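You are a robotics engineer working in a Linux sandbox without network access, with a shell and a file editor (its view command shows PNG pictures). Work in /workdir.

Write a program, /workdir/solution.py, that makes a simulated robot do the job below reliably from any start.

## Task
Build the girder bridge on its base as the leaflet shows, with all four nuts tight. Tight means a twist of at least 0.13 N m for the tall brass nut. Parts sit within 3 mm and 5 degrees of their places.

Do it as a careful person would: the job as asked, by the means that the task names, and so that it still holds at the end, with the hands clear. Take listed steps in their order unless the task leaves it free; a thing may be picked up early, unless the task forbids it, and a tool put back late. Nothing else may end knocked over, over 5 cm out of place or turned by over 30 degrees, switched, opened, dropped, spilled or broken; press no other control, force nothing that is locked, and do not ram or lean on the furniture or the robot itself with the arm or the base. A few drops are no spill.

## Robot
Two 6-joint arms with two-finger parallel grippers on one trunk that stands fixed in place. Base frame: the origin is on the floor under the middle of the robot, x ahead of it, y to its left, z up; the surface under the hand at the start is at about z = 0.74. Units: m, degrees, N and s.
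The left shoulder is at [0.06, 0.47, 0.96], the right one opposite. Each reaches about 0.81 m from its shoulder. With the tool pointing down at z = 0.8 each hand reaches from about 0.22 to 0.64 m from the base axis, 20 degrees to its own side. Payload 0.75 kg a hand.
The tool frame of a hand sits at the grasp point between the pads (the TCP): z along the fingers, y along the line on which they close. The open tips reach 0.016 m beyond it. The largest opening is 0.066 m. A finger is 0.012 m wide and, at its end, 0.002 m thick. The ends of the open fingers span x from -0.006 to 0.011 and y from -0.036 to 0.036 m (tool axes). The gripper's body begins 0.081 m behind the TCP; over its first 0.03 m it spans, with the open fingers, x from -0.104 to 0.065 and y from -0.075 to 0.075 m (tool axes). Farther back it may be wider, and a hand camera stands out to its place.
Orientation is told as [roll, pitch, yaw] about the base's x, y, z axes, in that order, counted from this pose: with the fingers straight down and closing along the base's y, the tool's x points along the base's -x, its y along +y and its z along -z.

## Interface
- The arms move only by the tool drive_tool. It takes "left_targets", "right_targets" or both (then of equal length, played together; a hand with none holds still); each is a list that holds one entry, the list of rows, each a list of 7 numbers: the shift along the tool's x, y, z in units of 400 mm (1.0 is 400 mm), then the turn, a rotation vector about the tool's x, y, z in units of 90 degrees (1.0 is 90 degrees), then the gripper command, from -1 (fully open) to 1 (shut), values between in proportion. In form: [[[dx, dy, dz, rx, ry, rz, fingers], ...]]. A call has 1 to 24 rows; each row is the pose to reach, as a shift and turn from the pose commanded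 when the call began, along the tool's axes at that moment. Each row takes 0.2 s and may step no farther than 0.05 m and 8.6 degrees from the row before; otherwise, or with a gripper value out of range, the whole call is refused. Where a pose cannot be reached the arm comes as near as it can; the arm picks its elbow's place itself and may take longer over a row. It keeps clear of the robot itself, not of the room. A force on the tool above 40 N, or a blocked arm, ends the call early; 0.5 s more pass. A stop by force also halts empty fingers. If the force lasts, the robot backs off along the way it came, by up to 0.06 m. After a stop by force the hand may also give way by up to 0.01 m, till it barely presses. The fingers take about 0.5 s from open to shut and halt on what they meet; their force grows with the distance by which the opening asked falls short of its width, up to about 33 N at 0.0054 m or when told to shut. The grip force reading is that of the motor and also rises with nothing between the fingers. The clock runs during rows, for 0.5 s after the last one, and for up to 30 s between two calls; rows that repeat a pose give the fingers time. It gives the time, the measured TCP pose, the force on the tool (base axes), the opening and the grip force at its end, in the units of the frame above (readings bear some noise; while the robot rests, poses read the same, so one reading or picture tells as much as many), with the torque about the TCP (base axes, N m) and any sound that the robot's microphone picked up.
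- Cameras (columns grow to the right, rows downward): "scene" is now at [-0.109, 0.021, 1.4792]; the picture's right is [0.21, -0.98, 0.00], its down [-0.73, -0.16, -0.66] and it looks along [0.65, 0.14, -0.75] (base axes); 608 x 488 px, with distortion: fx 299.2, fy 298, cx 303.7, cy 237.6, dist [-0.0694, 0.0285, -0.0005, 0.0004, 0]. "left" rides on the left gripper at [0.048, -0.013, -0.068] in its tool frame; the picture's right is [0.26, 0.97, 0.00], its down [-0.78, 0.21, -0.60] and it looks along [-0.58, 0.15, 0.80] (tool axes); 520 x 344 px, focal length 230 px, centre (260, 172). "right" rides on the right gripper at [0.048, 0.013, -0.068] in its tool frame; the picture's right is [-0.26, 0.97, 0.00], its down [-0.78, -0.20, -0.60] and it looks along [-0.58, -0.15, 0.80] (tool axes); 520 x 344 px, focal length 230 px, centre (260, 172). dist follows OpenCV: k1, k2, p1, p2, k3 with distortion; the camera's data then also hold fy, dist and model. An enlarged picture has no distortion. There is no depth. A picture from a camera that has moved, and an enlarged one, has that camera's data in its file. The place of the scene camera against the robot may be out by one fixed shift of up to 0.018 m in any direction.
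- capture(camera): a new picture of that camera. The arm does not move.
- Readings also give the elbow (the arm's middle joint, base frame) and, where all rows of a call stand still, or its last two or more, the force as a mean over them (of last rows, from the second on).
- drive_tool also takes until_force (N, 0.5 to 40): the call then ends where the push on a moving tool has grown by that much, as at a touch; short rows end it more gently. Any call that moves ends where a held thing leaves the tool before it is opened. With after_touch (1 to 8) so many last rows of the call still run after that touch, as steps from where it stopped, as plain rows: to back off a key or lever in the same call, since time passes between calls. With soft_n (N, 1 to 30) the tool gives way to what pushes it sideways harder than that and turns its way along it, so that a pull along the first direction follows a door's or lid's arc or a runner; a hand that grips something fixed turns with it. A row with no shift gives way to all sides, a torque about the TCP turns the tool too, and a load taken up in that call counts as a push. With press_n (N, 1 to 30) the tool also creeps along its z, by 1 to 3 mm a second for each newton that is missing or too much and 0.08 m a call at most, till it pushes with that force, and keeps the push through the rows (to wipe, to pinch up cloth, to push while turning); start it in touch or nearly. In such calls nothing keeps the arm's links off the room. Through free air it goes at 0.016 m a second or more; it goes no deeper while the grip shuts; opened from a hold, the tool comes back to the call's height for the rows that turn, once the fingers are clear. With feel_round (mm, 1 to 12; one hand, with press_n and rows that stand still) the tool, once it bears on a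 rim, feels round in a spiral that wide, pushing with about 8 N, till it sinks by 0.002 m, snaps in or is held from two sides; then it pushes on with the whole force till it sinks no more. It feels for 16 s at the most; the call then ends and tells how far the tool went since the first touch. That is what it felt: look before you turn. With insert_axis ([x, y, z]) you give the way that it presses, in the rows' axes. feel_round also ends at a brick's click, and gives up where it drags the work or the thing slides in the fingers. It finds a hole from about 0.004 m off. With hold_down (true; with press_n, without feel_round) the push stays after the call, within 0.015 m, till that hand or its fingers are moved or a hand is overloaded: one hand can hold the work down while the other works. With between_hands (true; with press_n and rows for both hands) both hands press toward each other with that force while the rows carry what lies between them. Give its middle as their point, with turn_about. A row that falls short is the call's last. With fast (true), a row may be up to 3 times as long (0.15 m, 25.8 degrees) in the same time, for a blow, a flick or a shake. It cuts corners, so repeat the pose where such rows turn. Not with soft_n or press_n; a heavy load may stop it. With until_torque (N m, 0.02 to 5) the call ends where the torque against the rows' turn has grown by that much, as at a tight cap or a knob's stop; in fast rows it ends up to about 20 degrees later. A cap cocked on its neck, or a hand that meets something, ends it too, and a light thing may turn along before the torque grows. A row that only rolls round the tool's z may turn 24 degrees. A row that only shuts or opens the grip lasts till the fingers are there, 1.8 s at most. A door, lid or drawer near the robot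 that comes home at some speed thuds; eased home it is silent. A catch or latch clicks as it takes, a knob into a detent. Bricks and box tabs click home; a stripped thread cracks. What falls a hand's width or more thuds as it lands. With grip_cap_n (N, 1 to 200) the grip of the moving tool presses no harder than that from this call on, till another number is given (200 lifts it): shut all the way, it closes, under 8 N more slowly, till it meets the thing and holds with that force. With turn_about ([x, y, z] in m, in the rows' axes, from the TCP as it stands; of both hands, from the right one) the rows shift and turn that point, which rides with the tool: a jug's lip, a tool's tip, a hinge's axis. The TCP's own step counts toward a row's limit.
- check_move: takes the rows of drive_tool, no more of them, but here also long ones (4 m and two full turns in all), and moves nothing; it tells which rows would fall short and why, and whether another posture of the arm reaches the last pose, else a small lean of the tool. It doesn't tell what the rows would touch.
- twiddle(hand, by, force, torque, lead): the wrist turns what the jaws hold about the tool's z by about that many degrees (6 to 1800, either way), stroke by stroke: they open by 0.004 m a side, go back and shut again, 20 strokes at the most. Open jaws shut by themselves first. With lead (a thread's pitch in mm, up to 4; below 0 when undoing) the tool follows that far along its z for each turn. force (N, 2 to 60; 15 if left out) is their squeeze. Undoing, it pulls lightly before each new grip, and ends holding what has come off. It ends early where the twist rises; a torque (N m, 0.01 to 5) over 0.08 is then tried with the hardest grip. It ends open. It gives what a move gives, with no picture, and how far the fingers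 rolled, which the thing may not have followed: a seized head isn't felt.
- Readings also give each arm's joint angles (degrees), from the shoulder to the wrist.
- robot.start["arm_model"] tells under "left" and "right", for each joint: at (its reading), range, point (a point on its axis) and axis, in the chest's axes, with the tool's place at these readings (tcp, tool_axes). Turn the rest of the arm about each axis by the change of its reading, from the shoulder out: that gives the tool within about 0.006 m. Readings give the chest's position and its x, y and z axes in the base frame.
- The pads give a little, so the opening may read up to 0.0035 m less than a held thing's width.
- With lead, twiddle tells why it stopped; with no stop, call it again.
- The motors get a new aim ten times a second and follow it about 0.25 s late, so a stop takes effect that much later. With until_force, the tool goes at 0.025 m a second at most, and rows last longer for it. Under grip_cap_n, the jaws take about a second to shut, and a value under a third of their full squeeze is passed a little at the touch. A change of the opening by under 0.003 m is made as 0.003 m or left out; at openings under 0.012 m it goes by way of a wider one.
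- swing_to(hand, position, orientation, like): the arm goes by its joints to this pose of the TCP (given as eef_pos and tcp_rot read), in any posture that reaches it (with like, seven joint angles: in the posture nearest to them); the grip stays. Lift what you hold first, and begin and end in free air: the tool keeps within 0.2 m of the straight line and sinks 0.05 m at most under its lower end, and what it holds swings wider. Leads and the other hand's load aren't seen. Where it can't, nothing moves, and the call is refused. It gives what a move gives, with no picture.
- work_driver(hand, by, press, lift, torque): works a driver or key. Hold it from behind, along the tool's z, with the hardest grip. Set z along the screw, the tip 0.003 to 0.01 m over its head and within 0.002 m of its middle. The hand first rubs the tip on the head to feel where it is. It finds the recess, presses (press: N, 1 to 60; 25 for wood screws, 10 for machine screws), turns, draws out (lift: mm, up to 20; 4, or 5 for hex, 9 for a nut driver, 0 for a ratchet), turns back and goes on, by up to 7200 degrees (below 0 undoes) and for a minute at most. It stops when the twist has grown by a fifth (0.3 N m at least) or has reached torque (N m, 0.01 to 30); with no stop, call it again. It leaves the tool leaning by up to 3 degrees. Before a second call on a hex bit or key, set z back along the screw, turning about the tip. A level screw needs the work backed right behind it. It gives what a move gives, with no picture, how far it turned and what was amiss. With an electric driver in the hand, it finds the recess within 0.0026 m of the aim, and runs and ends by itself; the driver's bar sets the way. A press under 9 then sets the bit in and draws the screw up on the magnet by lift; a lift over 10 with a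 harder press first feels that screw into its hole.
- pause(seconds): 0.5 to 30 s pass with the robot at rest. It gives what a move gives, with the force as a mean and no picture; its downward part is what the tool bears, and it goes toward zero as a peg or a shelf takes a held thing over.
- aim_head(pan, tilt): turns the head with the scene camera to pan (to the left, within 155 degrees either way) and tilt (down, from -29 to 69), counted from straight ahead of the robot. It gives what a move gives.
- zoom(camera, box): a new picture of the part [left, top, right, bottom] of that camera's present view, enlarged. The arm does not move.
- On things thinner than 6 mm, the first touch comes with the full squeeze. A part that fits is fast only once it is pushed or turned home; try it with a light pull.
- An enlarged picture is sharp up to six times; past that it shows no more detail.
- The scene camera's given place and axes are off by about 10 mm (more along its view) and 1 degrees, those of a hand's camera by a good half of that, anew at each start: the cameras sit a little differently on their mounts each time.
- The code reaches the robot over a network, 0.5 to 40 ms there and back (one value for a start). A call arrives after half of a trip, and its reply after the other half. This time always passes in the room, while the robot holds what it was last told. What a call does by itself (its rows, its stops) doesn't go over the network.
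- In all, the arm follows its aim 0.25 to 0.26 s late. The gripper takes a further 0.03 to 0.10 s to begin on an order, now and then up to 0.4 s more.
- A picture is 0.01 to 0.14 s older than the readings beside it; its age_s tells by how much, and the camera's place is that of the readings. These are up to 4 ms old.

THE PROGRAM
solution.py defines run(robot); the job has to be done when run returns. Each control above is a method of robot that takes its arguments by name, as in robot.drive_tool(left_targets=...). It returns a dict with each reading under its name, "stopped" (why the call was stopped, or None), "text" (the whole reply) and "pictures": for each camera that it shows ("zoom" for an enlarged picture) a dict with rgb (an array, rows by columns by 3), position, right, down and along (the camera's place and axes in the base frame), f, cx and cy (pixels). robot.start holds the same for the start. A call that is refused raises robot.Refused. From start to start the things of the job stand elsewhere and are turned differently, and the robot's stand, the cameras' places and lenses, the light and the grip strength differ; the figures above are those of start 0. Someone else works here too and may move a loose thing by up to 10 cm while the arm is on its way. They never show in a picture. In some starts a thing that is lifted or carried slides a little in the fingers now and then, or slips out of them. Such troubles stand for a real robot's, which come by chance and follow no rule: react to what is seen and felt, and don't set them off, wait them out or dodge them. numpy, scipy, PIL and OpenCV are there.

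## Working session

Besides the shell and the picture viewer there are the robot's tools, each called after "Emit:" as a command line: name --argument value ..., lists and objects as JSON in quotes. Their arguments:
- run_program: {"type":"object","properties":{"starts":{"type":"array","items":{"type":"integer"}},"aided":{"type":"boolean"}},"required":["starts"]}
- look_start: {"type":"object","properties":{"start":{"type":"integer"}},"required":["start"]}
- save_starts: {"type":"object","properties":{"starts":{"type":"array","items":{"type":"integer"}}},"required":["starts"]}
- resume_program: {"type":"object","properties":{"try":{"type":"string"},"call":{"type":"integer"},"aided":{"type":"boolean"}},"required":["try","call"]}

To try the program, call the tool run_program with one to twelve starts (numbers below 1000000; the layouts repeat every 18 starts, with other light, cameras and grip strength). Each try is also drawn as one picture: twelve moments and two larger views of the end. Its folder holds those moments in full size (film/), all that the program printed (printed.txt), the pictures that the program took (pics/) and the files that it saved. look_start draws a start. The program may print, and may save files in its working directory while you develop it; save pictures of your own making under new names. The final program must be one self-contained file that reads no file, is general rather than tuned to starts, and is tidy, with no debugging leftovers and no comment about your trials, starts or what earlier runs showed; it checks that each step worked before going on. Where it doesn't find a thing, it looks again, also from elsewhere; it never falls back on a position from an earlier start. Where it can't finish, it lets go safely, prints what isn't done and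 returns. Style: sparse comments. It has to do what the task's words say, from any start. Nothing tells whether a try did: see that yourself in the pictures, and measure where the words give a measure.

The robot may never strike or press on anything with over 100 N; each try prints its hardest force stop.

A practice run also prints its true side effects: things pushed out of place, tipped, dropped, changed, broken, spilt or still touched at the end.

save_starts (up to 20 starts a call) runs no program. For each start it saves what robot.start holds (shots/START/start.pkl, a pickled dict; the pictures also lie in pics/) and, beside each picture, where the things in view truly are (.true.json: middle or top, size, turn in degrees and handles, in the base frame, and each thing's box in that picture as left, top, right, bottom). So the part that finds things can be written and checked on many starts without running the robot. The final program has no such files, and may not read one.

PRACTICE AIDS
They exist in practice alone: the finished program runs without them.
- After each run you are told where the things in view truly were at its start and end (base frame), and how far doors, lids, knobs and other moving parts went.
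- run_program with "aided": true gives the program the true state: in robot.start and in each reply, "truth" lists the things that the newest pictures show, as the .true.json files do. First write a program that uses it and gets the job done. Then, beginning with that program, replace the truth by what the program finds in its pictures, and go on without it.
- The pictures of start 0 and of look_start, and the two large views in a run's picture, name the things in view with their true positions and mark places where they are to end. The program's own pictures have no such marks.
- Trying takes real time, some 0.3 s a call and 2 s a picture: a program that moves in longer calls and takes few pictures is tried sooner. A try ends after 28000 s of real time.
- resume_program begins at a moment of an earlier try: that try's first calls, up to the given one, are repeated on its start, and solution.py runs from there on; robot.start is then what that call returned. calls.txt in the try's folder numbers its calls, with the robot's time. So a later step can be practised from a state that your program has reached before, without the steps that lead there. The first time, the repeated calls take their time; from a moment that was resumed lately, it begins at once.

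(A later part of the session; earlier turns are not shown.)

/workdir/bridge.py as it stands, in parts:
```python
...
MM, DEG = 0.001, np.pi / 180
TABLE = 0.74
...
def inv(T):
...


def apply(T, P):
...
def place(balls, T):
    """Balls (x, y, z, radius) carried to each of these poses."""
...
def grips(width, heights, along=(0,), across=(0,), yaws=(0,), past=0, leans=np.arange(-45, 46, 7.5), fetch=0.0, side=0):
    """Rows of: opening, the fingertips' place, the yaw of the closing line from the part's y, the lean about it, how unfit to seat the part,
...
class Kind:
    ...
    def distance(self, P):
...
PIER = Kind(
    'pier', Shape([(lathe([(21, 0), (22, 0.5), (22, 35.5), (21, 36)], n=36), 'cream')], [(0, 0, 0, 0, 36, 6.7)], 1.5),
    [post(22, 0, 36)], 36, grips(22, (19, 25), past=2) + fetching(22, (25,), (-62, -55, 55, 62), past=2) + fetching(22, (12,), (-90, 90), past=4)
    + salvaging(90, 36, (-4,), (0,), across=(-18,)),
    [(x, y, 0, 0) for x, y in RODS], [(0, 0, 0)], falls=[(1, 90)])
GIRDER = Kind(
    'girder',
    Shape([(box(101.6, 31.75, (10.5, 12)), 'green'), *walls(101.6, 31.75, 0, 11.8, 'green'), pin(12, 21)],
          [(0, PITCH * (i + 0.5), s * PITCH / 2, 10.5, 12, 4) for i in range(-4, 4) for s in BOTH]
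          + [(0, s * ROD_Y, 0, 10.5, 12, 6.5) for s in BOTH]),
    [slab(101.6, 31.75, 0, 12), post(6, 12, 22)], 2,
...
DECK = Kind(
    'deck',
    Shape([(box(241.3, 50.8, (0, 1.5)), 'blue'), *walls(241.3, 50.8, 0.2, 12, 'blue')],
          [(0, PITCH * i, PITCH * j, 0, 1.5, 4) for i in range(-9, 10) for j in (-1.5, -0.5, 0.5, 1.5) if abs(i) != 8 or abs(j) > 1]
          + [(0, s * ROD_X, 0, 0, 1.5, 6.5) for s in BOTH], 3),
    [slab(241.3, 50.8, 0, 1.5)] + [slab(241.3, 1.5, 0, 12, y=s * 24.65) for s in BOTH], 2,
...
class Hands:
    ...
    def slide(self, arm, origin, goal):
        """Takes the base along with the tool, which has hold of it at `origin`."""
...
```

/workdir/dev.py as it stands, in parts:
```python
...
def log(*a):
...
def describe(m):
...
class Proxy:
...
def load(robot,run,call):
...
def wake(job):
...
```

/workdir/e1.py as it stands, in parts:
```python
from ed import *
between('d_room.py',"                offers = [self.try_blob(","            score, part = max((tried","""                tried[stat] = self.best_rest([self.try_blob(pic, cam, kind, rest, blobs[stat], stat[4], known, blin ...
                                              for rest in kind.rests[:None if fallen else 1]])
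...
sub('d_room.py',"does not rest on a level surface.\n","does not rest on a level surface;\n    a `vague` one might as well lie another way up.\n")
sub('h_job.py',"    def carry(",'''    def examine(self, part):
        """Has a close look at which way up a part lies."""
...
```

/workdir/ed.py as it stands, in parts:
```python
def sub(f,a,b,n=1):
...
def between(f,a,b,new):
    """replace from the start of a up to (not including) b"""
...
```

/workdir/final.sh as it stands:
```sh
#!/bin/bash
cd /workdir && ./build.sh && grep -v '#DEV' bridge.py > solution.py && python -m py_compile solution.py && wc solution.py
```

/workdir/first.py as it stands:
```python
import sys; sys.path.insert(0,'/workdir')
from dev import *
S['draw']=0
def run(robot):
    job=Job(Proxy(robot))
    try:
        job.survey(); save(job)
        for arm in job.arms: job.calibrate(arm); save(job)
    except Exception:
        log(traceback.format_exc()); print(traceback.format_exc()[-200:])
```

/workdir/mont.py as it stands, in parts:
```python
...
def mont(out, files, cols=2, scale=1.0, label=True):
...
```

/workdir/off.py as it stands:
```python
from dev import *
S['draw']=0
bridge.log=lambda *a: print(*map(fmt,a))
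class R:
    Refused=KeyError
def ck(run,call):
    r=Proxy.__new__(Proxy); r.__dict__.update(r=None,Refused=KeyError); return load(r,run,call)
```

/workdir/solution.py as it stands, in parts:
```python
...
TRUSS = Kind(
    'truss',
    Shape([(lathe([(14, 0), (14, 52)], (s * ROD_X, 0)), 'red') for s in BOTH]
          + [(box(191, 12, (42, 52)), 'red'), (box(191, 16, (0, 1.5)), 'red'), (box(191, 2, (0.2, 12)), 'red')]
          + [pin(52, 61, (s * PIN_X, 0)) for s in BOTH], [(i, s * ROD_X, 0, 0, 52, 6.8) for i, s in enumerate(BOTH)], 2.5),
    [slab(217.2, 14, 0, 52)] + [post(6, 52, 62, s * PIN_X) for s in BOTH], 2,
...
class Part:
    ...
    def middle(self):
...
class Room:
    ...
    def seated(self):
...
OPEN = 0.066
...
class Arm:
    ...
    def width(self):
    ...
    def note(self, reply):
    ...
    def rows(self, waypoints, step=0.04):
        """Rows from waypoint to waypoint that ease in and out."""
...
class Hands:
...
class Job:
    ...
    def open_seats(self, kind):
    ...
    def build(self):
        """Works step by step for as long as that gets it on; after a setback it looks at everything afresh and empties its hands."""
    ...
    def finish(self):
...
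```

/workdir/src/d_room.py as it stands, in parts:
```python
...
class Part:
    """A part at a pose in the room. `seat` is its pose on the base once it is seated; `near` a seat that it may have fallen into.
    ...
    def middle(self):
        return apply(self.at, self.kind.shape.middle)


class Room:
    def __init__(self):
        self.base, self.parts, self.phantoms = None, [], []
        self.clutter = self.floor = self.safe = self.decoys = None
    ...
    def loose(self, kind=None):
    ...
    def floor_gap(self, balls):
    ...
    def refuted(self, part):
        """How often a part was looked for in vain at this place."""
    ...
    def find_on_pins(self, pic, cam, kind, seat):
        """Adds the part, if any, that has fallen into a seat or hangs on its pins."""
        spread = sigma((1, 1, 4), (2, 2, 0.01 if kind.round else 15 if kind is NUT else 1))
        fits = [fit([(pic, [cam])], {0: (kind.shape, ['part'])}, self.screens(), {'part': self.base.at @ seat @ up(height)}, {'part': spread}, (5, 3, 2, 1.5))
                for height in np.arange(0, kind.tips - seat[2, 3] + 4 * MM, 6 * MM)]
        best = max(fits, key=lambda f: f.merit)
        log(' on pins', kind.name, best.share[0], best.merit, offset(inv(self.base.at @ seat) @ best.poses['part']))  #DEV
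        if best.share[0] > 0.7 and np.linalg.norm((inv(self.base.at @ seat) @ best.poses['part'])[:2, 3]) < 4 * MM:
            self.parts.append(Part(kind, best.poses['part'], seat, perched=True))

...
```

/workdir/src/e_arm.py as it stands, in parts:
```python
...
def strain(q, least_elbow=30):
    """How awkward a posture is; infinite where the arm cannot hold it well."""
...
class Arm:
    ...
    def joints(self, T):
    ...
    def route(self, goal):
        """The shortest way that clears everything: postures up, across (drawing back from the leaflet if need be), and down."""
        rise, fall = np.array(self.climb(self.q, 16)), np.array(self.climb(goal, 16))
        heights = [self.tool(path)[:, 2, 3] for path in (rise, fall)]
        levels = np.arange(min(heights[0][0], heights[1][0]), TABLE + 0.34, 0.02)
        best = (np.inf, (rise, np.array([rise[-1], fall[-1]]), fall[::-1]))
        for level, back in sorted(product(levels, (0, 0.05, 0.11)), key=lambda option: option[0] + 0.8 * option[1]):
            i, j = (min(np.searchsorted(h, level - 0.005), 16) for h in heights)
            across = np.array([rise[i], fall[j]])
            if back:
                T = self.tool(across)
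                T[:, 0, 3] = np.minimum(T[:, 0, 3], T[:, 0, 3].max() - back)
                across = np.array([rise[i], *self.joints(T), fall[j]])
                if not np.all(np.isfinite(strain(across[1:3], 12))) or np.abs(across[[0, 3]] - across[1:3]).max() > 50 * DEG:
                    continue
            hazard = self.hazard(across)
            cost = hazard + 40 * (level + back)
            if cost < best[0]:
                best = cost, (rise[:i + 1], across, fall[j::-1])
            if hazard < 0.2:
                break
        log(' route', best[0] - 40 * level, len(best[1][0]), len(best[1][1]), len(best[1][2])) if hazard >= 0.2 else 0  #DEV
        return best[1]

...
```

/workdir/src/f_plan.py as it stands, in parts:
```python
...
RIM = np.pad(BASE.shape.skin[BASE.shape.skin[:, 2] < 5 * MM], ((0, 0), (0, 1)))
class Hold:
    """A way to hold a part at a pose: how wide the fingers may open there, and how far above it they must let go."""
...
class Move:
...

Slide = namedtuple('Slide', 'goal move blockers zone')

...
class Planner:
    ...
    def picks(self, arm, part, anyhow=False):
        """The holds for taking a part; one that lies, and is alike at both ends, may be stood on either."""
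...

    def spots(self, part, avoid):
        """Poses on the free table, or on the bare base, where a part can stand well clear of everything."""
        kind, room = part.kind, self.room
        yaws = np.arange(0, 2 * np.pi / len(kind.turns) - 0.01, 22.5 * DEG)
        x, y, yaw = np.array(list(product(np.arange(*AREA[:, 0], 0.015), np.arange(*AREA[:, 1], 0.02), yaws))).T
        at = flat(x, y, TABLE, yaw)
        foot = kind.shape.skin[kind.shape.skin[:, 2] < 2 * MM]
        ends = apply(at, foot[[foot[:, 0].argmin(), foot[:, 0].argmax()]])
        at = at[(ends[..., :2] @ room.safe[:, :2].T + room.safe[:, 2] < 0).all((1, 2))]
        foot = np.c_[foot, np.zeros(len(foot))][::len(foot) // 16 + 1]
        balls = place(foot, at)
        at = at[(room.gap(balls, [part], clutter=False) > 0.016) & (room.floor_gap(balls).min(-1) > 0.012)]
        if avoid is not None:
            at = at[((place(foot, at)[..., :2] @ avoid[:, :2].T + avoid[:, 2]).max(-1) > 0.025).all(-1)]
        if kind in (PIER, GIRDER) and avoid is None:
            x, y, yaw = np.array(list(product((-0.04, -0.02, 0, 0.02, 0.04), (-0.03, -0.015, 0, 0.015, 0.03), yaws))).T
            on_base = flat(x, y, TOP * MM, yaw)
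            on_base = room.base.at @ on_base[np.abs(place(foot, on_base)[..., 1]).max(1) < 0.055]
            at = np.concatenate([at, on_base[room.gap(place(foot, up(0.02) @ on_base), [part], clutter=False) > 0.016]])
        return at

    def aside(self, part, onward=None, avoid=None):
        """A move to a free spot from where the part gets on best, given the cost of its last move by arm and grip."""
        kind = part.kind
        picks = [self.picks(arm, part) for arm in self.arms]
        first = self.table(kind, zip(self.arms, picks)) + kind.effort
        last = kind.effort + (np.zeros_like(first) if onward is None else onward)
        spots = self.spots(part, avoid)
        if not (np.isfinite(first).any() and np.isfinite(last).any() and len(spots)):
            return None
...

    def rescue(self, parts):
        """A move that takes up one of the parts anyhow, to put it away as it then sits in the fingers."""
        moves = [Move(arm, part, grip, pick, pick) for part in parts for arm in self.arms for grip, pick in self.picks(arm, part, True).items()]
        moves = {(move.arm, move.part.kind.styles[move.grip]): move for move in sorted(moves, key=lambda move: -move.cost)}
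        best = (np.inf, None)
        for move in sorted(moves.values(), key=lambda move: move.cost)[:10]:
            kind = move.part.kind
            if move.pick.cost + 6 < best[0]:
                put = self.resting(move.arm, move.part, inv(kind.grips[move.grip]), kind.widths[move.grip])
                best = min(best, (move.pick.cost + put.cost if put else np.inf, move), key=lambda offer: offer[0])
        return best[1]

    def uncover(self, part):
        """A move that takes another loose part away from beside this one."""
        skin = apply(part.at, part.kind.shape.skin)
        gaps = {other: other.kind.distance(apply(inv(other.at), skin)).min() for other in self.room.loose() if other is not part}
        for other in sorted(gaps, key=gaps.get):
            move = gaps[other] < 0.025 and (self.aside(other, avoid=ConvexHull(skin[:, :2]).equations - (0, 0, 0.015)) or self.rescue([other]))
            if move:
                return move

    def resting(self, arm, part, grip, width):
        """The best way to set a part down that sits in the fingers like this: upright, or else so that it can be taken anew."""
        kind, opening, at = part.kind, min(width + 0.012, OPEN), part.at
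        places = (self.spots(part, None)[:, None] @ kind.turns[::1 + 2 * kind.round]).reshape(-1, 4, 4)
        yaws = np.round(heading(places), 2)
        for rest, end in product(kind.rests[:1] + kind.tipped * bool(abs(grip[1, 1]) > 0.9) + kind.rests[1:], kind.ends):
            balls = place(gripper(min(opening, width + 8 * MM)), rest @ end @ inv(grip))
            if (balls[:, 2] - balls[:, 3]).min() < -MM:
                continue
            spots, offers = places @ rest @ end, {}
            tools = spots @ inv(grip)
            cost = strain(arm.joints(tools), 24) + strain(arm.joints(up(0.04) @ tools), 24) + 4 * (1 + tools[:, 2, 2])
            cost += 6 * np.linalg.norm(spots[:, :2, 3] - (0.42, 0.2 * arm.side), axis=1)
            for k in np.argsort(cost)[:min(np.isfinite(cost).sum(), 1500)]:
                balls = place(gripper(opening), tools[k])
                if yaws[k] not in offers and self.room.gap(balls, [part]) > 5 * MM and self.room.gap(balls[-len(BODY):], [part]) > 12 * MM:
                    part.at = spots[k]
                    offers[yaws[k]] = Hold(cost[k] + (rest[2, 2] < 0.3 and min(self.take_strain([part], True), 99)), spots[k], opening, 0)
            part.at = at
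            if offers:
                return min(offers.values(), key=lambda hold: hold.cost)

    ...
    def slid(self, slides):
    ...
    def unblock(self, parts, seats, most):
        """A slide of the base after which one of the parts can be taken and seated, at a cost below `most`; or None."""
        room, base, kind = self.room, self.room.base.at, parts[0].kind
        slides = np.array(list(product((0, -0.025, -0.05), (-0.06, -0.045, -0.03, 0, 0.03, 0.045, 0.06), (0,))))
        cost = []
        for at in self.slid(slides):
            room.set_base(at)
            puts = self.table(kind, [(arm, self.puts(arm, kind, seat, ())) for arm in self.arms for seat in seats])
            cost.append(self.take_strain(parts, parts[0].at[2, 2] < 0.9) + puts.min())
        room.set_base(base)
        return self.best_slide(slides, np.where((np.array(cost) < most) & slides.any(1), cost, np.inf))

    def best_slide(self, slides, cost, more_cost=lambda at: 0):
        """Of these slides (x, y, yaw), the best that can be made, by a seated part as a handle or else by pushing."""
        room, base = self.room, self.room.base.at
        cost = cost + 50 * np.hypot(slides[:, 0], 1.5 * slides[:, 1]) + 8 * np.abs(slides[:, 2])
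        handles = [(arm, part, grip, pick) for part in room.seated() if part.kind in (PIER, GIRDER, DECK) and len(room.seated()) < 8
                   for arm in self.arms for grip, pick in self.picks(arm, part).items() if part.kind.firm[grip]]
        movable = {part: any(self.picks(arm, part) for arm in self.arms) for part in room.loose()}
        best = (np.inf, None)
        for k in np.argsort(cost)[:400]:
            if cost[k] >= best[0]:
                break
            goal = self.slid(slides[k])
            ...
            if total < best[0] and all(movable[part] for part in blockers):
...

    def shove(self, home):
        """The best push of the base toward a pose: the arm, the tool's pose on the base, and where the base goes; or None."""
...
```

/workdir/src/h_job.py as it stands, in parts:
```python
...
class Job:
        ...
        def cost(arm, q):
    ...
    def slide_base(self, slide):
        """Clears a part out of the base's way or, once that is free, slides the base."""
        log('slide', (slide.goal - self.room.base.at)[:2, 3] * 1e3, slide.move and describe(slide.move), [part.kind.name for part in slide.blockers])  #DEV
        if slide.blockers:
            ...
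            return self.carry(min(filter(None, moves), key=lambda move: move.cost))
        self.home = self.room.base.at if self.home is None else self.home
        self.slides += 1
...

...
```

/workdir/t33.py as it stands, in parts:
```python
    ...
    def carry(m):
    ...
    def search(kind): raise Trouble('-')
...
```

View /workdir/v/a.png

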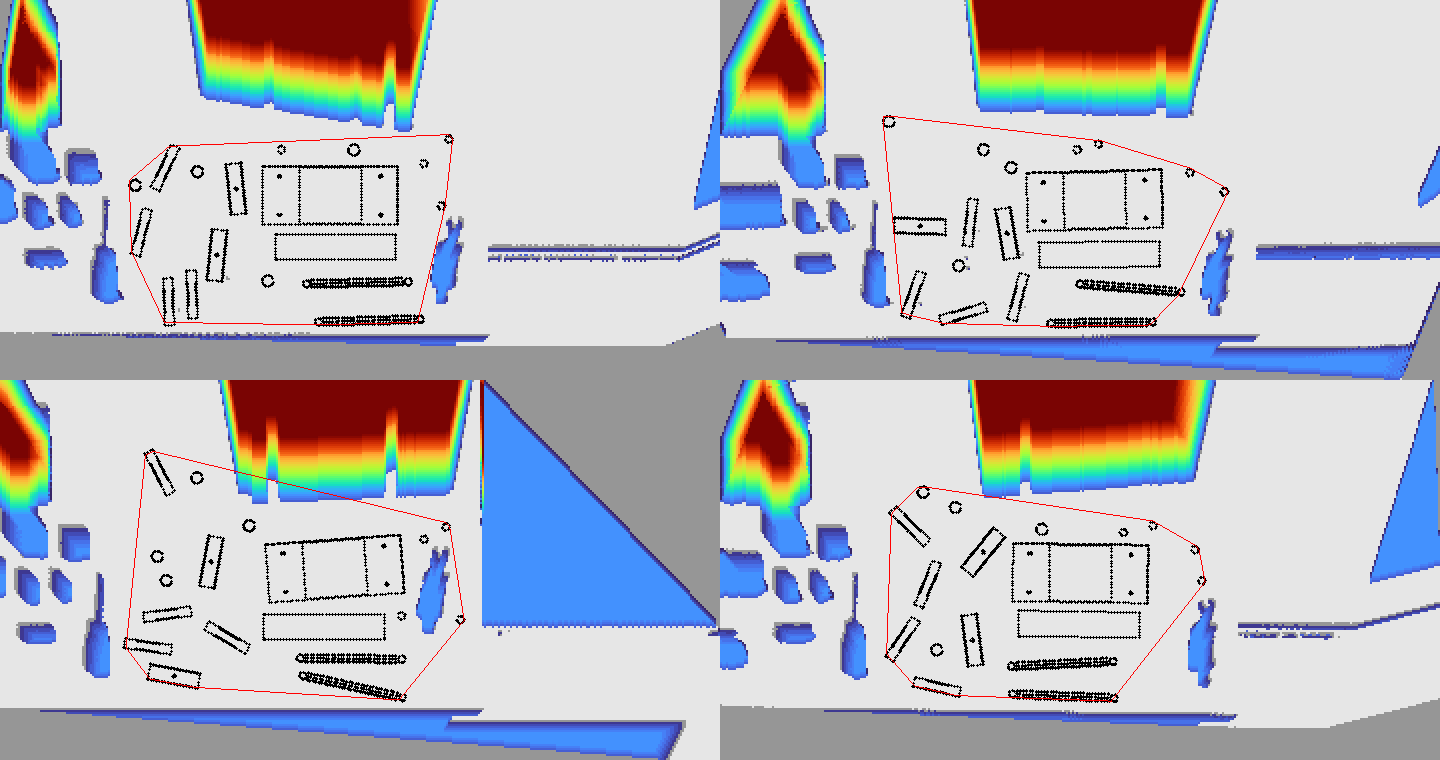

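```bash
cd /workdir && cp -r src src_041 && cat > e2.py <<'E'
from ed import *
f='f_plan.py'
sub(f,"Slide = namedtuple('Slide', 'goal move blockers zone')","Slide = namedtuple('Slide', 'goal move clearing')")
sub(f,'''        """Poses on the free table, or on the bare base, where a part can stand well clear of everything."""''',
      '''        """Poses on the free table, or on the bare base, where a part can stand well clear of everything and of the zones to avoid."""''')
sub(f,"    def spots(self, part, avoid):","    def spots(self, part, avoid=()):")
sub(f,"ends = apply(at, foot[[foot[:, 0].argmin(), foot[:, 0].argmax()]])","ends = apply(at, foot[[foot[:, 0].argmin(), foot[:, 0].argmax()]].clip(-0.09, 0.09))")
sub(f,'''        if avoid is not None:
            at = at[((place(foot, at)[..., :2] @ avoid[:, :2].T + avoid[:, 2]).max(-1) > 0.025).all(-1)]
        if kind in (PIER, GIRDER) and avoid is None:''','''        for zone in avoid:
            at = at[((place(foot, at)[..., :2] @ zone[:, :2].T + zone[:, 2]).max(-1) > 0.025).all(-1)]
        if kind in (PIER, GIRDER) and not avoid:''')
sub(f,"def aside(self, part, onward=None, avoid=None):","def aside(self, part, onward=None, avoid=()):")
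sub(f,"(self.aside(other, avoid=ConvexHull(skin[:, :2]).equations - (0, 0, 0.015)) or self.rescue([other]))","(self.clear(other, ConvexHull(skin[:, :2]).equations - (0, 0, 0.015)) or self.rescue([other]))")
sub(f,"self.spots(part, None)","self.spots(part)")
sub(f,'''    def rescue(self, parts):''','''    def movable(self):
        return [part for part in self.room.loose() if any(self.picks(arm, part) for arm in self.arms)]

    def clear(self, part, zone):
        """A move that takes a part out of a zone or, where there is no spot for it, takes a smaller one away to make room."""
        room, parts = self.room, self.room.parts
        move = self.aside(part, avoid=[zone])
        smaller = [] if move else [other for other in self.movable() if other.kind.shape.radius < part.kind.shape.radius]
        if smaller:
            room.parts = [other for other in parts if other not in smaller]
            move = self.aside(part, avoid=[zone])
            room.parts = parts
            if move:
                skin = apply(move.put.at, part.kind.shape.skin)
                return self.aside(min(smaller, key=lambda other: other.gap(skin)), avoid=[zone, ConvexHull(skin[:, :2]).equations])
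        return move

    def rescue(self, parts):''')
sub(f,"gaps = {other: other.kind.distance(apply(inv(other.at), skin)).min() for other","gaps = {other: other.gap(skin) for other")
sub(f,"product((0, -0.025, -0.05), (-0.06, -0.045, -0.03, 0, 0.03, 0.045, 0.06), (0,))","product((0.025, 0, -0.025, -0.05), (-0.12, -0.09, -0.06, -0.045, -0.03, 0, 0.03, 0.045, 0.06, 0.09, 0.12), (0,))")
between(f,"        movable = {part: any(","    def shove(",'''        movable, stuck, best = self.movable(), [], (np.inf, None)
        for k in np.argsort(cost)[:400]:
            if cost[k] >= best[0]:
                break
            goal = self.slid(slides[k])
            swept = place(RIM, self.slid(np.outer(np.linspace(0.3, 1, 8) ** 2, slides[k]))).reshape(-1, 4)
            blockers = [part for part in room.loose() if part.gap(swept[:, :3]) < min(0.014, part.gap(apply(base, RIM[:, :3])) - MM)]
            total = cost[k] + 3 * len(blockers) + 600 * max(0.015 - room.floor_gap(swept).min(), 0)
            if total < best[0] and all(part in movable and stuck.count(part) < 4 for part in blockers):
                moves = [Move(arm, part, grip, pick, Hold(0, goal @ inv(base) @ pick.at, pick.opening, 0)) for arm, part, grip, pick in handles]
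                for move in moves:
                    move.cost += strain(move.arm.joints(move.put.at @ move.part.kind.grips[move.grip]))
                    move.cost += {DECK: 0, GIRDER: 8, PIER: 8 + 1e3 * max(np.hypot(*slides[k, :2]) - 0.06, 0)}[move.part.kind]
                move = min((move for move in moves if move.cost < 35), key=lambda m: m.cost, default=None)
                total += move.cost / 4 if move else 9
                total += more_cost(goal) if total < best[0] else 0
                if total < best[0] and (move or self.shove(goal)):
                    clearing = [self.clear(part, ConvexHull(swept[:, :2]).equations) for part in blockers]
                    stuck += [part for part, way in zip(blockers, clearing) if not way]
                    total += sum(4 * (way.part is not part) if way else np.inf for part, way in zip(blockers, clearing))
                    if total < best[0]:
                        best = total, Slide(goal, move, min(clearing, key=lambda way: way.cost, default=None))
        return best[1]

''')
sub('d_room.py','''        return apply(self.at, self.kind.shape.middle)

''','''        return apply(self.at, self.kind.shape.middle)

    def gap(self, points):
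        return self.kind.distance(apply(inv(self.at), points)).min()

''')
sub('d_room.py','''        if best.share[0] > 0.7 and np.linalg.norm((inv(self.base.at @ seat) @ best.poses['part'])[:2, 3]) < 4 * MM:
            self.parts.append(Part(kind, best.poses['part'], seat, perched=True))''','''        part = Part(kind, best.poses['part'], seat, perched=True)
        if best.share[0] > 0.7 + 0.15 * self.refuted(part) and np.linalg.norm((inv(self.base.at @ seat) @ part.at)[:2, 3]) < 4 * MM:
            self.parts.append(part)''')
f='h_job.py'
between(f,"        log('slide',","        self.home = self.room.base.at if",'''        log('slide', (slide.goal - self.room.base.at)[:2, 3] * 1e3, slide.move and describe(slide.move), slide.clearing and slide.clearing.part.kind.name)  #DEV
        if slide.clearing:
            return self.carry(slide.clearing)
''')
sub('e_arm.py',"levels = np.arange(min(heights[0][0], heights[1][0]), TABLE + 0.34, 0.02)","levels = np.arange(min(heights[0][0], heights[1][0], TABLE + 0.33), TABLE + 0.34, 0.02)")
E
python e2.py && ./final.sh && REAL=042 timeout 550 python t33.py 47 45 38 44 40
```

```text
  2222  15909 123432 solution.py
47 [529  19] pil0 pil-15 pir-30 de~l0 DRAGp(-50,0) pir-38 gil-8 gi~l8 gir-8 del-15 DRAGd(-40,-10) trl-8 trl-22 til0 til0 til22 ti~l0 tir0 nur0 nu~r-15 nur0 nu~r-15 nul0 nu~l-30 nul0 PUSH(70,-0) 24s
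45 [519 -69] pil-15 pil-30 pi~l0 pir0 pi~l-22 pir-8 gil22 gi~l-15 gir8 der-15 tr~l-30 DRAGd(-160,-60) trr0 trl38 til-8 til38 ti~l0 tir-30 ti~l0 tir-8 nur0 nur0 nu~r-45 nur0 nu~r-45 nur0 19s
38 [542  10] pil0 pil-15 pil-45 pi~l0 pir-30 gil-15 gi~l8 gir-22 de~l0 del30 ti~l0 tr~l0 nu~r0 DRAGd(-130,60) trl0 trl0 til0 til0 til-30 til-15 nur0 nur0 nu~r-15 nul0 nu~r-15 nul0 PUSH(69,-10) PUSH(70,-2) PUSH(4,-50) 73s
44 [533 -41] pil-8 pil-30 pil-45 DRAGp(0,-30) pi~l-45 pir-15 gil-22 gi~l30 gir-15 der-22 DRAGd(-90,50) trr-8 trl-22 til0 til-8 til30 ti~l0 tir-8 nur0 nur0 nu~r-30 nul0 nu~r-30 nul0 PUSH(70,-1) PUSH(20,-0) 13s
40 [544 -71] pil-15 pil-38 pi~l0 pir0 pi~l-22 pir-8 gir-15 gil30 der-15 DRAGd(-100,40) trr0 trr15 til0 til22 ti~l0 tir0 ti~l0 tir-15 nur0 nu~r-30 nur0 nu~r-30 nul0 nu~r-15 nul0 PUSH(68,18) PUSH(10,-69) 11s
```

```bash
cd /workdir && cat mont.py; ls runs/042_start40/p; python - <<'E'
from mont import mont
import cv2,glob
fs=sorted(glob.glob('runs/042_start40/p/*.png'),key=lambda f:int(f.split('/')[-1][:-4]))
print([(f.split('/')[-1],cv2.imread(f).shape) for f in fs[:13]])
mont('v/a.png',[cv2.imread(f) for f in fs[6:12]],3,0.7)
E
```

```text
import sys, cv2, numpy as np
def mont(out, files, cols=2, scale=1.0, label=True):
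    ims=[cv2.imread(f) if isinstance(f,str) else f for f in files]
    ims=[cv2.resize(i,None,fx=scale,fy=scale,interpolation=cv2.INTER_AREA if scale<1 else cv2.INTER_CUBIC) for i in ims]
    h=max(i.shape[0] for i in ims); w=max(i.shape[1] for i in ims)
    rows=(len(ims)+cols-1)//cols
    M=np.zeros((h*rows,w*cols,3),np.uint8)
    for k,i in enumerate(ims):
        y,x=(k//cols)*h,(k%cols)*w
        M[y:y+i.shape[0],x:x+i.shape[1]]=i
        if label and isinstance(files[k],str):
            cv2.putText(M,'/'.join(files[k].split('/')[-3::2])[-28:],(x+3,y+12),0,0.4,(0,255,255),1)
    cv2.imwrite(out,M)
if __name__=='__main__':
    mont(sys.argv[1], sys.argv[4:], int(sys.argv[2]), float(sys.argv[3]))
10.png
14.png
17.png
20.png
23.png
26.png
29.png
3.png
32.png
36.png
39.png
4.png
42.png
47.png
5.png
50.png
53.png
56.png
59.png
6.png
62.png
65.png
7.png
70.png
73.png
76.png
8.png
9.png
[('3.png', (486, 608, 3)), ('4.png', (486, 608, 3)), ('5.png', (486, 608, 3)), ('6.png', (486, 608, 3)), ('7.png', (486, 608, 3)), ('8.png', (486, 608, 3)), ('9.png', (486, 608, 3)), ('10.png', (486, 608, 3)), ('14.png', (344, 520, 3)), ('17.png', (344, 520, 3)), ('20.png', (344, 520, 3)), ('23.png', (344, 520, 3)), ('26.png', (344, 520, 3))]
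```

View /workdir/v/a.png

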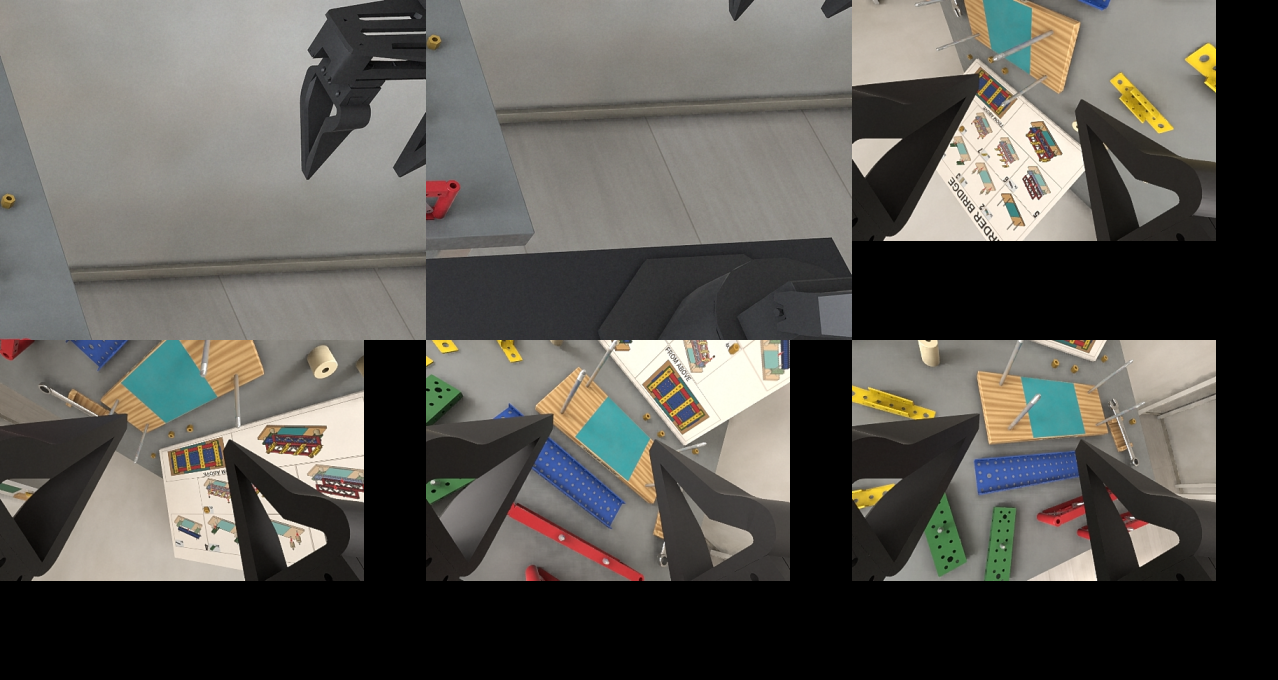

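```bash
cd /workdir && python - <<'E'
from mont import mont
import cv2,glob,numpy as np
fs=glob.glob('runs/042_start*/p/*.png')
def red(f):
    i=cv2.imread(f).astype(int); return ((i[...,2]>120)&(i[...,1]<70)&(i[...,0]<80)).sum()
fs=sorted(fs,key=red)[::-1]
mont('v/a.png',fs[:2],2,1)
E
```

```text
(no output)
```

View /workdir/v/a.png

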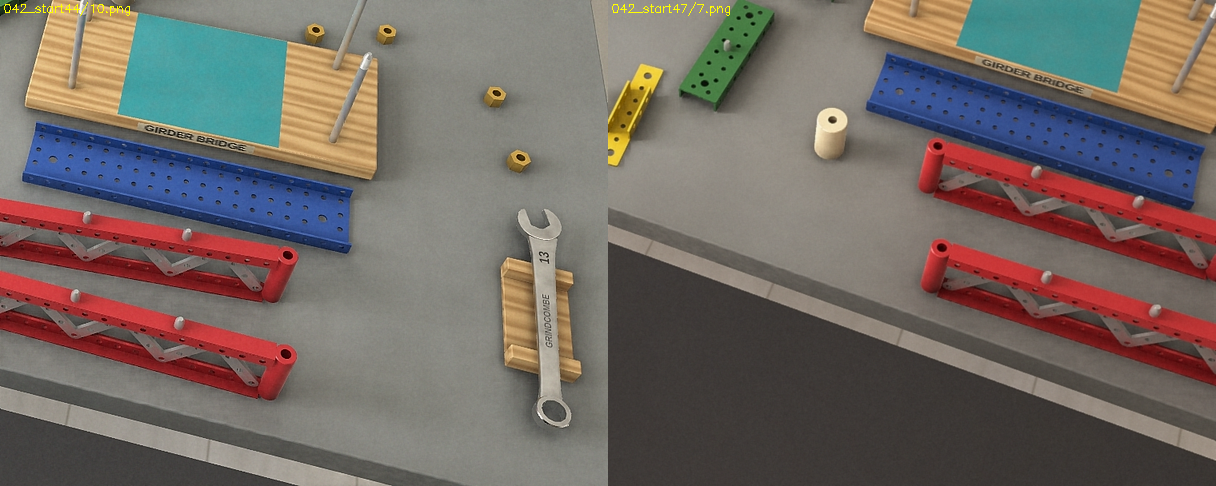

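```bash
cd /workdir && cat > dropper.py <<'E'
import sys; sys.path.insert(0,'/workdir')
from dev import *
import re
START=int(re.search(r'start(\d+)',os.getcwd()).group(1)) if 'start' in os.getcwd() else 0
rng=np.random.default_rng(START); D=dict(armed=False,plan={},count={})
_approach,_drive=Hands.approach,Arm.drive
def approach(s,move):
    n=move.part.kind.name; key=(n,sum(p.kind.name==n for p in s.room.seated()))
    D['armed']=D['plan'].pop(key,False)
    return _approach(s,move)
def drive(s,rows,opening=None):
    if D['armed'] and s.held and len(rows)>3:
        D['armed']=False; k=max(1,int(len(rows)*rng.uniform(0,0.75))); _drive(s,rows[:k],opening)
        log('DROP',s.held.kind.name,s.held.middle()*1e3)
        g=1-2*min(s.width()+0.008,OPEN)/OPEN
        return s.note(s.robot.drive_tool(**{s.name+'_targets':[[[0]*6+[g]]*3+[[0]*6+[1]]*3]}))
    return _drive(s,rows,opening)
Hands.approach,Arm.drive=approach,drive
def until(kind):
    step=Job.step
    Job.step=lambda s: False if s.room.base and not s.open_seats(kind) else step(s)
def play(robot):
    try: bridge.run(Proxy(robot))
    except Exception:
        log(traceback.format_exc()); print(traceback.format_exc()[-200:])
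def resume(robot,run,call):
    try:
        job=load(Proxy(robot),run,call); wake(job); job.build(); job.finish()
    except Exception:
        log(traceback.format_exc()); print(traceback.format_exc()[-200:])
E
cat > drop.py <<'E'
import sys; sys.path.insert(0,'/workdir')
from dropper import *
D['plan']={('truss',0):1,('truss',1):1}
until(TRUSS)
run=play
E
cp drop.py solution.py
```

```text
(no output)
```

Emit:
run_program --starts '[40,46,47,48,49,50]'

```text
start 40: the program ran to its end; ended at 857 s after 685 calls; force stops 0; side effects: none; picture: runs/043_start40/film.png
truly, at the start (base frame, m): bridge base middle [0.526, -0.084, 0.798], turned -88.0 degrees; cream pier middle [0.442, 0.324, 0.758], turned 146.0 degrees; cream pier middle [0.635, 0.165, 0.758], turned 15.0 degrees; cream pier middle [0.596, 0.115, 0.758], turned -149.0 degrees; cream pier middle [0.595, 0.232, 0.758], turned 56.0 degrees; green cross girder middle [0.314, 0.052, 0.75], turned 165.0 degrees; green cross girder middle [0.356, 0.123, 0.75], turned 10.0 degrees; blue bridge deck middle [0.413, -0.047, 0.746], turned -90.0 degrees; red side truss middle [0.342, -0.122, 0.77], turned -85.0 degrees; red side truss middle [0.281, -0.199, 0.77], turned -92.0 degrees; yellow top tie middle [0.31, 0.28, 0.746], turned 25.0 degrees; yellow top tie middle [0.52, 0.164, 0.746], turned 71.0 degrees; yellow top tie middle [0.406, 0.212, 0.746], turned -84.0 degrees; yellow top tie middle [0.457, 0.214, 0.746], turned -104.0 degrees; tall brass nut middle [0.63, -0.168, 0.745], turned -59.0 degrees; tall brass nut middle [0.632, -0.114, 0.745], turned -174.0 degrees
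truly, at the end (base frame, m): bridge base middle [0.429, -0.035, 0.798], turned -78.0 degrees; cream pier middle [0.413, -0.142, 0.774], turned 47.0 degrees; cream pier middle [0.488, -0.127, 0.774], turned 167.0 degrees; cream pier middle [0.371, 0.057, 0.774], turned 28.0 degrees; green cross girder middle [0.449, -0.134, 0.792], turned -168.0 degrees; green cross girder middle [0.408, 0.065, 0.792], turned -168.0 degrees; blue bridge deck middle [0.428, -0.035, 0.799], turned -78.0 degrees; red side truss middle [0.467, -0.028, 0.824], turned -78.0 degrees; red side truss middle [0.392, -0.043, 0.824], turned -78.0 degrees; yellow top tie middle [0.31, 0.28, 0.746], turned 25.0 degrees; yellow top tie middle [0.52, 0.164, 0.746], turned 71.0 degrees; yellow top tie middle [0.406, 0.212, 0.746], turned -84.0 degrees; yellow top tie middle [0.457, 0.214, 0.746], turned -104.0 degrees; tall brass nut middle [0.632, -0.114, 0.745], turned -174.0 degrees; tall brass nut middle [0.507, -0.345, 0.745], turned -84.0 degrees; screw stand middle [0.398, 0.495, 0.745], turned -90.0 degrees
Setback: the truss has slipped out of the fingers.
Setback: the truss has slipped out of the fingers.
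Setback: the fingers do not get down round the truss.
Not done: 4 tie(s) not in place; 4 nut(s) not in place; the base not back in its place.

start 46: the program ran to its end; ended at 907 s after 869 calls; force stops 0; side effects: none; picture: runs/043_start46/film.png
truly, at the start (base frame, m): bridge base middle [0.564, 0.068, 0.798], turned -90.0 degrees; cream pier middle [0.475, 0.398, 0.758], turned 22.0 degrees; cream pier middle [0.659, 0.269, 0.758], turned -59.0 degrees; cream pier middle [0.607, 0.345, 0.758], turned 18.0 degrees; cream pier middle [0.431, 0.333, 0.758], turned -2.0 degrees; green cross girder middle [0.77, 0.315, 0.75], turned 149.0 degrees; green cross girder middle [0.434, 0.234, 0.75], turned -163.0 degrees; blue bridge deck middle [0.463, 0.025, 0.746], turned -90.0 degrees; red side truss middle [0.388, -0.029, 0.77], turned -91.0 degrees; red side truss middle [0.321, 0.065, 0.77], turned 81.0 degrees; yellow top tie middle [0.356, 0.315, 0.746], turned -90.0 degrees; yellow top tie middle [0.315, 0.303, 0.746], turned -82.0 degrees; yellow top tie middle [0.373, 0.414, 0.746], turned -16.0 degrees; yellow top tie middle [0.534, 0.311, 0.746], turned -77.0 degrees; tall brass nut middle [0.643, -0.098, 0.745], turned -61.0 degrees; tall brass nut middle [0.585, -0.221, 0.745], turned 164.0 degrees
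truly, at the end (base frame, m): bridge base middle [0.416, 0.027, 0.798], turned -89.0 degrees; cream pier middle [0.377, 0.128, 0.774], turned -8.0 degrees; cream pier middle [0.453, 0.129, 0.774], turned -78.0 degrees; cream pier middle [0.38, -0.075, 0.774], turned -51.0 degrees; green cross girder middle [0.417, -0.075, 0.792], turned -179.0 degrees; green cross girder middle [0.414, 0.129, 0.792], turned -179.0 degrees; blue bridge deck middle [0.415, 0.027, 0.799], turned -89.0 degrees; red side truss middle [0.474, 0.07, 0.792], turned -47.0 degrees; red side truss middle [0.321, 0.065, 0.77], turned 81.0 degrees; yellow top tie middle [0.356, 0.315, 0.746], turned -90.0 degrees; yellow top tie middle [0.315, 0.303, 0.746], turned -82.0 degrees; yellow top tie middle [0.373, 0.414, 0.746], turned -16.0 degrees; yellow top tie middle [0.534, 0.311, 0.746], turned -77.0 degrees; tall brass nut middle [0.643, -0.098, 0.745], turned -61.0 degrees; cross screwdriver middle [0.463, 0.47, 0.755], turned 0.0 degrees; screw stand middle [0.448, 0.595, 0.745], turned -90.0 degrees
Setback: the truss has slipped out of the fingers.
Setback: there is no way to move a truss on.
Setback: there is no way to move a truss on.
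Setback: there is no way to move a truss on.
Setback: there is no way to move a truss on.
Setback: there is no way to move a truss on.
Setback: there is no way to move a truss on.
Setback: there is no way to move a truss on.
Setback: there is no way to move a truss on.
Setback: there is no way to move a truss on.
Setback: there is no way to move a truss on.
Setback: there is no way to move a truss on.
Not done: 2 truss(s) not in place; 4 tie(s) not in place; 4 nut(s) not in place; the base not back in its place.

start 47: the program ran to its end; ended at 834 s after 728 calls; force stops 0; side effects: bridge truss0 is still touched; picture: runs/043_start47/film.png
truly, at the start (base frame, m): bridge base middle [0.528, 0.025, 0.798], turned -90.0 degrees; cream pier middle [0.547, 0.415, 0.758], turned -63.0 degrees; cream pier middle [0.619, -0.022, 0.758], turned -162.0 degrees; cream pier middle [0.356, 0.149, 0.758], turned -158.0 degrees; cream pier middle [0.575, 0.291, 0.758], turned 51.0 degrees; green cross girder middle [0.541, 0.213, 0.75], turned 6.0 degrees; green cross girder middle [0.407, 0.251, 0.75], turned 174.0 degrees; blue bridge deck middle [0.425, 0.014, 0.746], turned -90.0 degrees; red side truss middle [0.353, -0.029, 0.77], turned -89.0 degrees; red side truss middle [0.277, -0.054, 0.77], turned -88.0 degrees; yellow top tie middle [0.314, 0.347, 0.746], turned 2.0 degrees; yellow top tie middle [0.453, 0.402, 0.746], turned 166.0 degrees; yellow top tie middle [0.329, 0.301, 0.746], turned -178.0 degrees; yellow top tie middle [0.583, 0.355, 0.746], turned -25.0 degrees; tall brass nut middle [0.592, -0.162, 0.745], turned 64.0 degrees; tall brass nut middle [0.641, -0.212, 0.745], turned 133.0 degrees
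truly, at the end (base frame, m): bridge base middle [0.39, 0.0, 0.798], turned -66.0 degrees; cream pier middle [0.315, 0.078, 0.774], turned -103.0 degrees; cream pier middle [0.396, -0.109, 0.774], turned -110.0 degrees; cream pier middle [0.466, -0.078, 0.774], turned -112.0 degrees; green cross girder middle [0.43, -0.093, 0.792], turned -156.0 degrees; green cross girder middle [0.35, 0.092, 0.792], turned -156.0 degrees; blue bridge deck middle [0.611, -0.099, 0.746], turned -157.0 degrees; red side truss middle [0.273, -0.475, 1.033], turned -175.0 degrees; red side truss middle [0.275, -0.058, 0.77], turned -87.0 degrees; yellow top tie middle [0.314, 0.347, 0.746], turned 2.0 degrees; yellow top tie middle [0.453, 0.402, 0.746], turned 166.0 degrees; yellow top tie middle [0.329, 0.301, 0.746], turned -178.0 degrees; yellow top tie middle [0.583, 0.355, 0.746], turned -25.0 degrees; tall brass nut middle [0.592, -0.162, 0.745], turned 64.0 degrees; tall brass nut middle [0.641, -0.212, 0.745], turned 133.0 degrees; tall brass nut middle [0.507, -0.197, 0.745], turned 178.0 degrees
Setback: the truss has slipped out of the fingers.
Setback: the truss does not get down to the table.
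Setback: the base is not to be seen.
Setback: the base is not to be seen.
Setback: the base is not to be seen.
Setback: the base is not to be seen.
Setback: the base is not to be seen.
Setback: the base is not to be seen.
Setback: the base is not to be seen.
Setback: the base is not to be seen.
Setback: the base is not to be seen.
Setback: the base is not to be seen.
Setback: there is no free spot for the truss.
Not done: 2 truss(s) not in place; 4 tie(s) not in place; 4 nut(s) not in place; the base not back in its place.

start 48: the program ran to its end; ended at 1225 s after 890 calls; force stops 0; side effects: none; picture: runs/043_start48/film.png
truly, at the start (base frame, m): bridge base middle [0.546, -0.087, 0.798], turned -90.0 degrees; cream pier middle [0.303, 0.201, 0.758], turned -104.0 degrees; cream pier middle [0.543, 0.189, 0.758], turned 81.0 degrees; cream pier middle [0.316, 0.291, 0.758], turned 4.0 degrees; cream pier middle [0.442, 0.205, 0.758], turned 151.0 degrees; green cross girder middle [0.587, 0.112, 0.75], turned 2.0 degrees; green cross girder middle [0.443, 0.12, 0.75], turned 179.0 degrees; blue bridge deck middle [0.423, -0.048, 0.746], turned -87.0 degrees; red side truss middle [0.359, -0.116, 0.77], turned -94.0 degrees; red side truss middle [0.306, -0.069, 0.77], turned -88.0 degrees; yellow top tie middle [0.342, 0.106, 0.746], turned -76.0 degrees; yellow top tie middle [0.358, 0.248, 0.746], turned -96.0 degrees; yellow top tie middle [0.726, 0.238, 0.746], turned 104.0 degrees; yellow top tie middle [0.534, 0.293, 0.746], turned 51.0 degrees; tall brass nut middle [0.564, -0.359, 0.745], turned -116.0 degrees; tall brass nut middle [0.531, -0.266, 0.745], turned 59.0 degrees
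truly, at the end (base frame, m): bridge base middle [0.394, -0.055, 0.798], turned -90.0 degrees; cream pier middle [0.433, -0.157, 0.774], turned -93.0 degrees; cream pier middle [0.356, 0.047, 0.774], turned 51.0 degrees; cream pier middle [0.356, -0.157, 0.774], turned 83.0 degrees; green cross girder middle [0.394, -0.156, 0.792], turned -180.0 degrees; green cross girder middle [0.393, 0.046, 0.792], turned -179.0 degrees; blue bridge deck middle [0.393, -0.055, 0.799], turned -90.0 degrees; red side truss middle [0.432, -0.055, 0.824], turned -90.0 degrees; red side truss middle [0.355, -0.055, 0.824], turned 90.0 degrees; yellow top tie middle [0.339, 0.135, 0.746], turned -22.0 degrees; yellow top tie middle [0.358, 0.248, 0.746], turned -96.0 degrees; yellow top tie middle [0.726, 0.238, 0.746], turned 104.0 degrees; yellow top tie middle [0.534, 0.293, 0.746], turned 51.0 degrees; tall brass nut middle [0.564, -0.359, 0.745], turned -116.0 degrees; tall brass nut middle [0.632, -0.181, 0.745], turned 165.0 degrees; tall brass nut middle [0.624, -0.289, 0.745], turned -54.0 degrees
Setback: the truss has slipped out of the fingers.
Setback: the truss is not to be seen in the fingers.
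Setback: the truss is not to be seen in the fingers.
Setback: the truss is not where it was.
Setback: the fingers shut on 0 mm, which is no truss.
Setback: the truss is not to be seen in the fingers.
Setback: the truss is not where it was.
Setback: the truss has slipped out of the fingers.
Not done: 4 tie(s) not in place; 4 nut(s) not in place; the base not back in its place.

start 49: the program ran to its end; ended at 731 s after 592 calls; force stops 0; side effects: none; picture: runs/043_start49/film.png
truly, at the start (base frame, m): bridge base middle [0.518, 0.025, 0.798], turned -91.0 degrees; cream pier middle [0.605, 0.315, 0.758], turned 18.0 degrees; cream pier middle [0.611, 0.251, 0.758], turned -64.0 degrees; cream pier middle [0.688, 0.316, 0.758], turned 111.0 degrees; cream pier middle [0.619, 0.066, 0.758], turned -42.0 degrees; green cross girder middle [0.516, 0.257, 0.75], turned -41.0 degrees; green cross girder middle [0.39, 0.249, 0.75], turned 30.0 degrees; blue bridge deck middle [0.406, -0.005, 0.746], turned -86.0 degrees; red side truss middle [0.339, 0.026, 0.77], turned -93.0 degrees; red side truss middle [0.282, 0.067, 0.77], turned -93.0 degrees; yellow top tie middle [0.288, 0.253, 0.746], turned -84.0 degrees; yellow top tie middle [0.409, 0.355, 0.746], turned -174.0 degrees; yellow top tie middle [0.409, 0.415, 0.746], turned 0.0 degrees; yellow top tie middle [0.644, 0.425, 0.746], turned 34.0 degrees; tall brass nut middle [0.628, -0.073, 0.745], turned 137.0 degrees; tall brass nut middle [0.574, -0.19, 0.745], turned -108.0 degrees
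truly, at the end (base frame, m): bridge base middle [0.425, 0.023, 0.798], turned -93.0 degrees; cream pier middle [0.392, 0.126, 0.774], turned -3.0 degrees; cream pier middle [0.383, -0.077, 0.774], turned 66.0 degrees; cream pier middle [0.459, -0.08, 0.774], turned 12.0 degrees; green cross girder middle [0.429, 0.124, 0.792], turned -3.0 degrees; green cross girder middle [0.42, -0.079, 0.792], turned 177.0 degrees; blue bridge deck middle [0.424, 0.022, 0.799], turned -93.0 degrees; red side truss middle [0.463, 0.021, 0.824], turned -93.0 degrees; red side truss middle [0.387, 0.025, 0.824], turned -93.0 degrees; yellow top tie middle [0.288, 0.253, 0.746], turned -84.0 degrees; yellow top tie middle [0.409, 0.355, 0.746], turned -174.0 degrees; yellow top tie middle [0.409, 0.415, 0.746], turned 0.0 degrees; yellow top tie middle [0.644, 0.425, 0.746], turned 34.0 degrees; tall brass nut middle [0.628, -0.073, 0.745], turned 137.0 degrees; tall brass nut middle [0.574, -0.19, 0.745], turned -108.0 degrees; tall brass nut middle [0.488, -0.23, 0.745], turned 108.0 degrees
Setback: the truss has slipped out of the fingers.
Setback: the truss has slipped out of the fingers.
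Not done: 4 tie(s) not in place; 4 nut(s) not in place; the base not back in its place.

start 50: the program ran to its end; ended at 1119 s after 849 calls; force stops 0; side effects: none; picture: runs/043_start50/film.png
truly, at the start (base frame, m): bridge base middle [0.574, 0.043, 0.798], turned -87.0 degrees; cream pier middle [0.631, 0.267, 0.758], turned 139.0 degrees; cream pier middle [0.557, 0.34, 0.758], turned -86.0 degrees; cream pier middle [0.573, 0.445, 0.758], turned -178.0 degrees; cream pier middle [0.744, 0.306, 0.758], turned -160.0 degrees; green cross girder middle [0.505, 0.241, 0.75], turned 17.0 degrees; green cross girder middle [0.349, 0.195, 0.75], turned 170.0 degrees; blue bridge deck middle [0.435, 0.028, 0.746], turned -80.0 degrees; red side truss middle [0.342, 0.013, 0.77], turned -90.0 degrees; red side truss middle [0.303, -0.014, 0.77], turned 93.0 degrees; yellow top tie middle [0.29, 0.302, 0.746], turned -100.0 degrees; yellow top tie middle [0.495, 0.411, 0.746], turned -175.0 degrees; yellow top tie middle [0.426, 0.315, 0.746], turned -19.0 degrees; yellow top tie middle [0.316, 0.411, 0.746], turned -18.0 degrees; tall brass nut middle [0.577, -0.208, 0.745], turned 133.0 degrees; tall brass nut middle [0.513, -0.259, 0.745], turned 130.0 degrees
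truly, at the end (base frame, m): bridge base middle [0.397, 0.032, 0.798], turned -84.0 degrees; cream pier middle [0.35, 0.129, 0.774], turned -102.0 degrees; cream pier middle [0.446, -0.065, 0.774], turned 179.0 degrees; cream pier middle [0.37, -0.073, 0.774], turned -179.0 degrees; green cross girder middle [0.387, 0.133, 0.792], turned 6.0 degrees; green cross girder middle [0.407, -0.069, 0.792], turned 6.0 degrees; blue bridge deck middle [0.397, 0.032, 0.799], turned -85.0 degrees; red side truss middle [0.359, 0.028, 0.824], turned -84.0 degrees; red side truss middle [0.435, 0.035, 0.824], turned 96.0 degrees; yellow top tie middle [0.29, 0.302, 0.746], turned -100.0 degrees; yellow top tie middle [0.495, 0.411, 0.746], turned -175.0 degrees; yellow top tie middle [0.426, 0.316, 0.746], turned -18.0 degrees; yellow top tie middle [0.316, 0.411, 0.746], turned -18.0 degrees; tall brass nut middle [0.513, -0.259, 0.745], turned 130.0 degrees; tall brass nut middle [0.63, -0.218, 0.745], turned -50.0 degrees; tall brass nut middle [0.495, -0.141, 0.745], turned 105.0 degrees
Setback: the deck is not where it was.
Setback: the truss has slipped out of the fingers.
Setback: the truss has slipped out of the fingers.
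Setback: the truss has slipped out of the fingers.
Setback: the truss is not to be seen in the fingers.
Setback: the truss is not where it was.
Not done: 4 tie(s) not in place; 4 nut(s) not in place; the base not back in its place.
```

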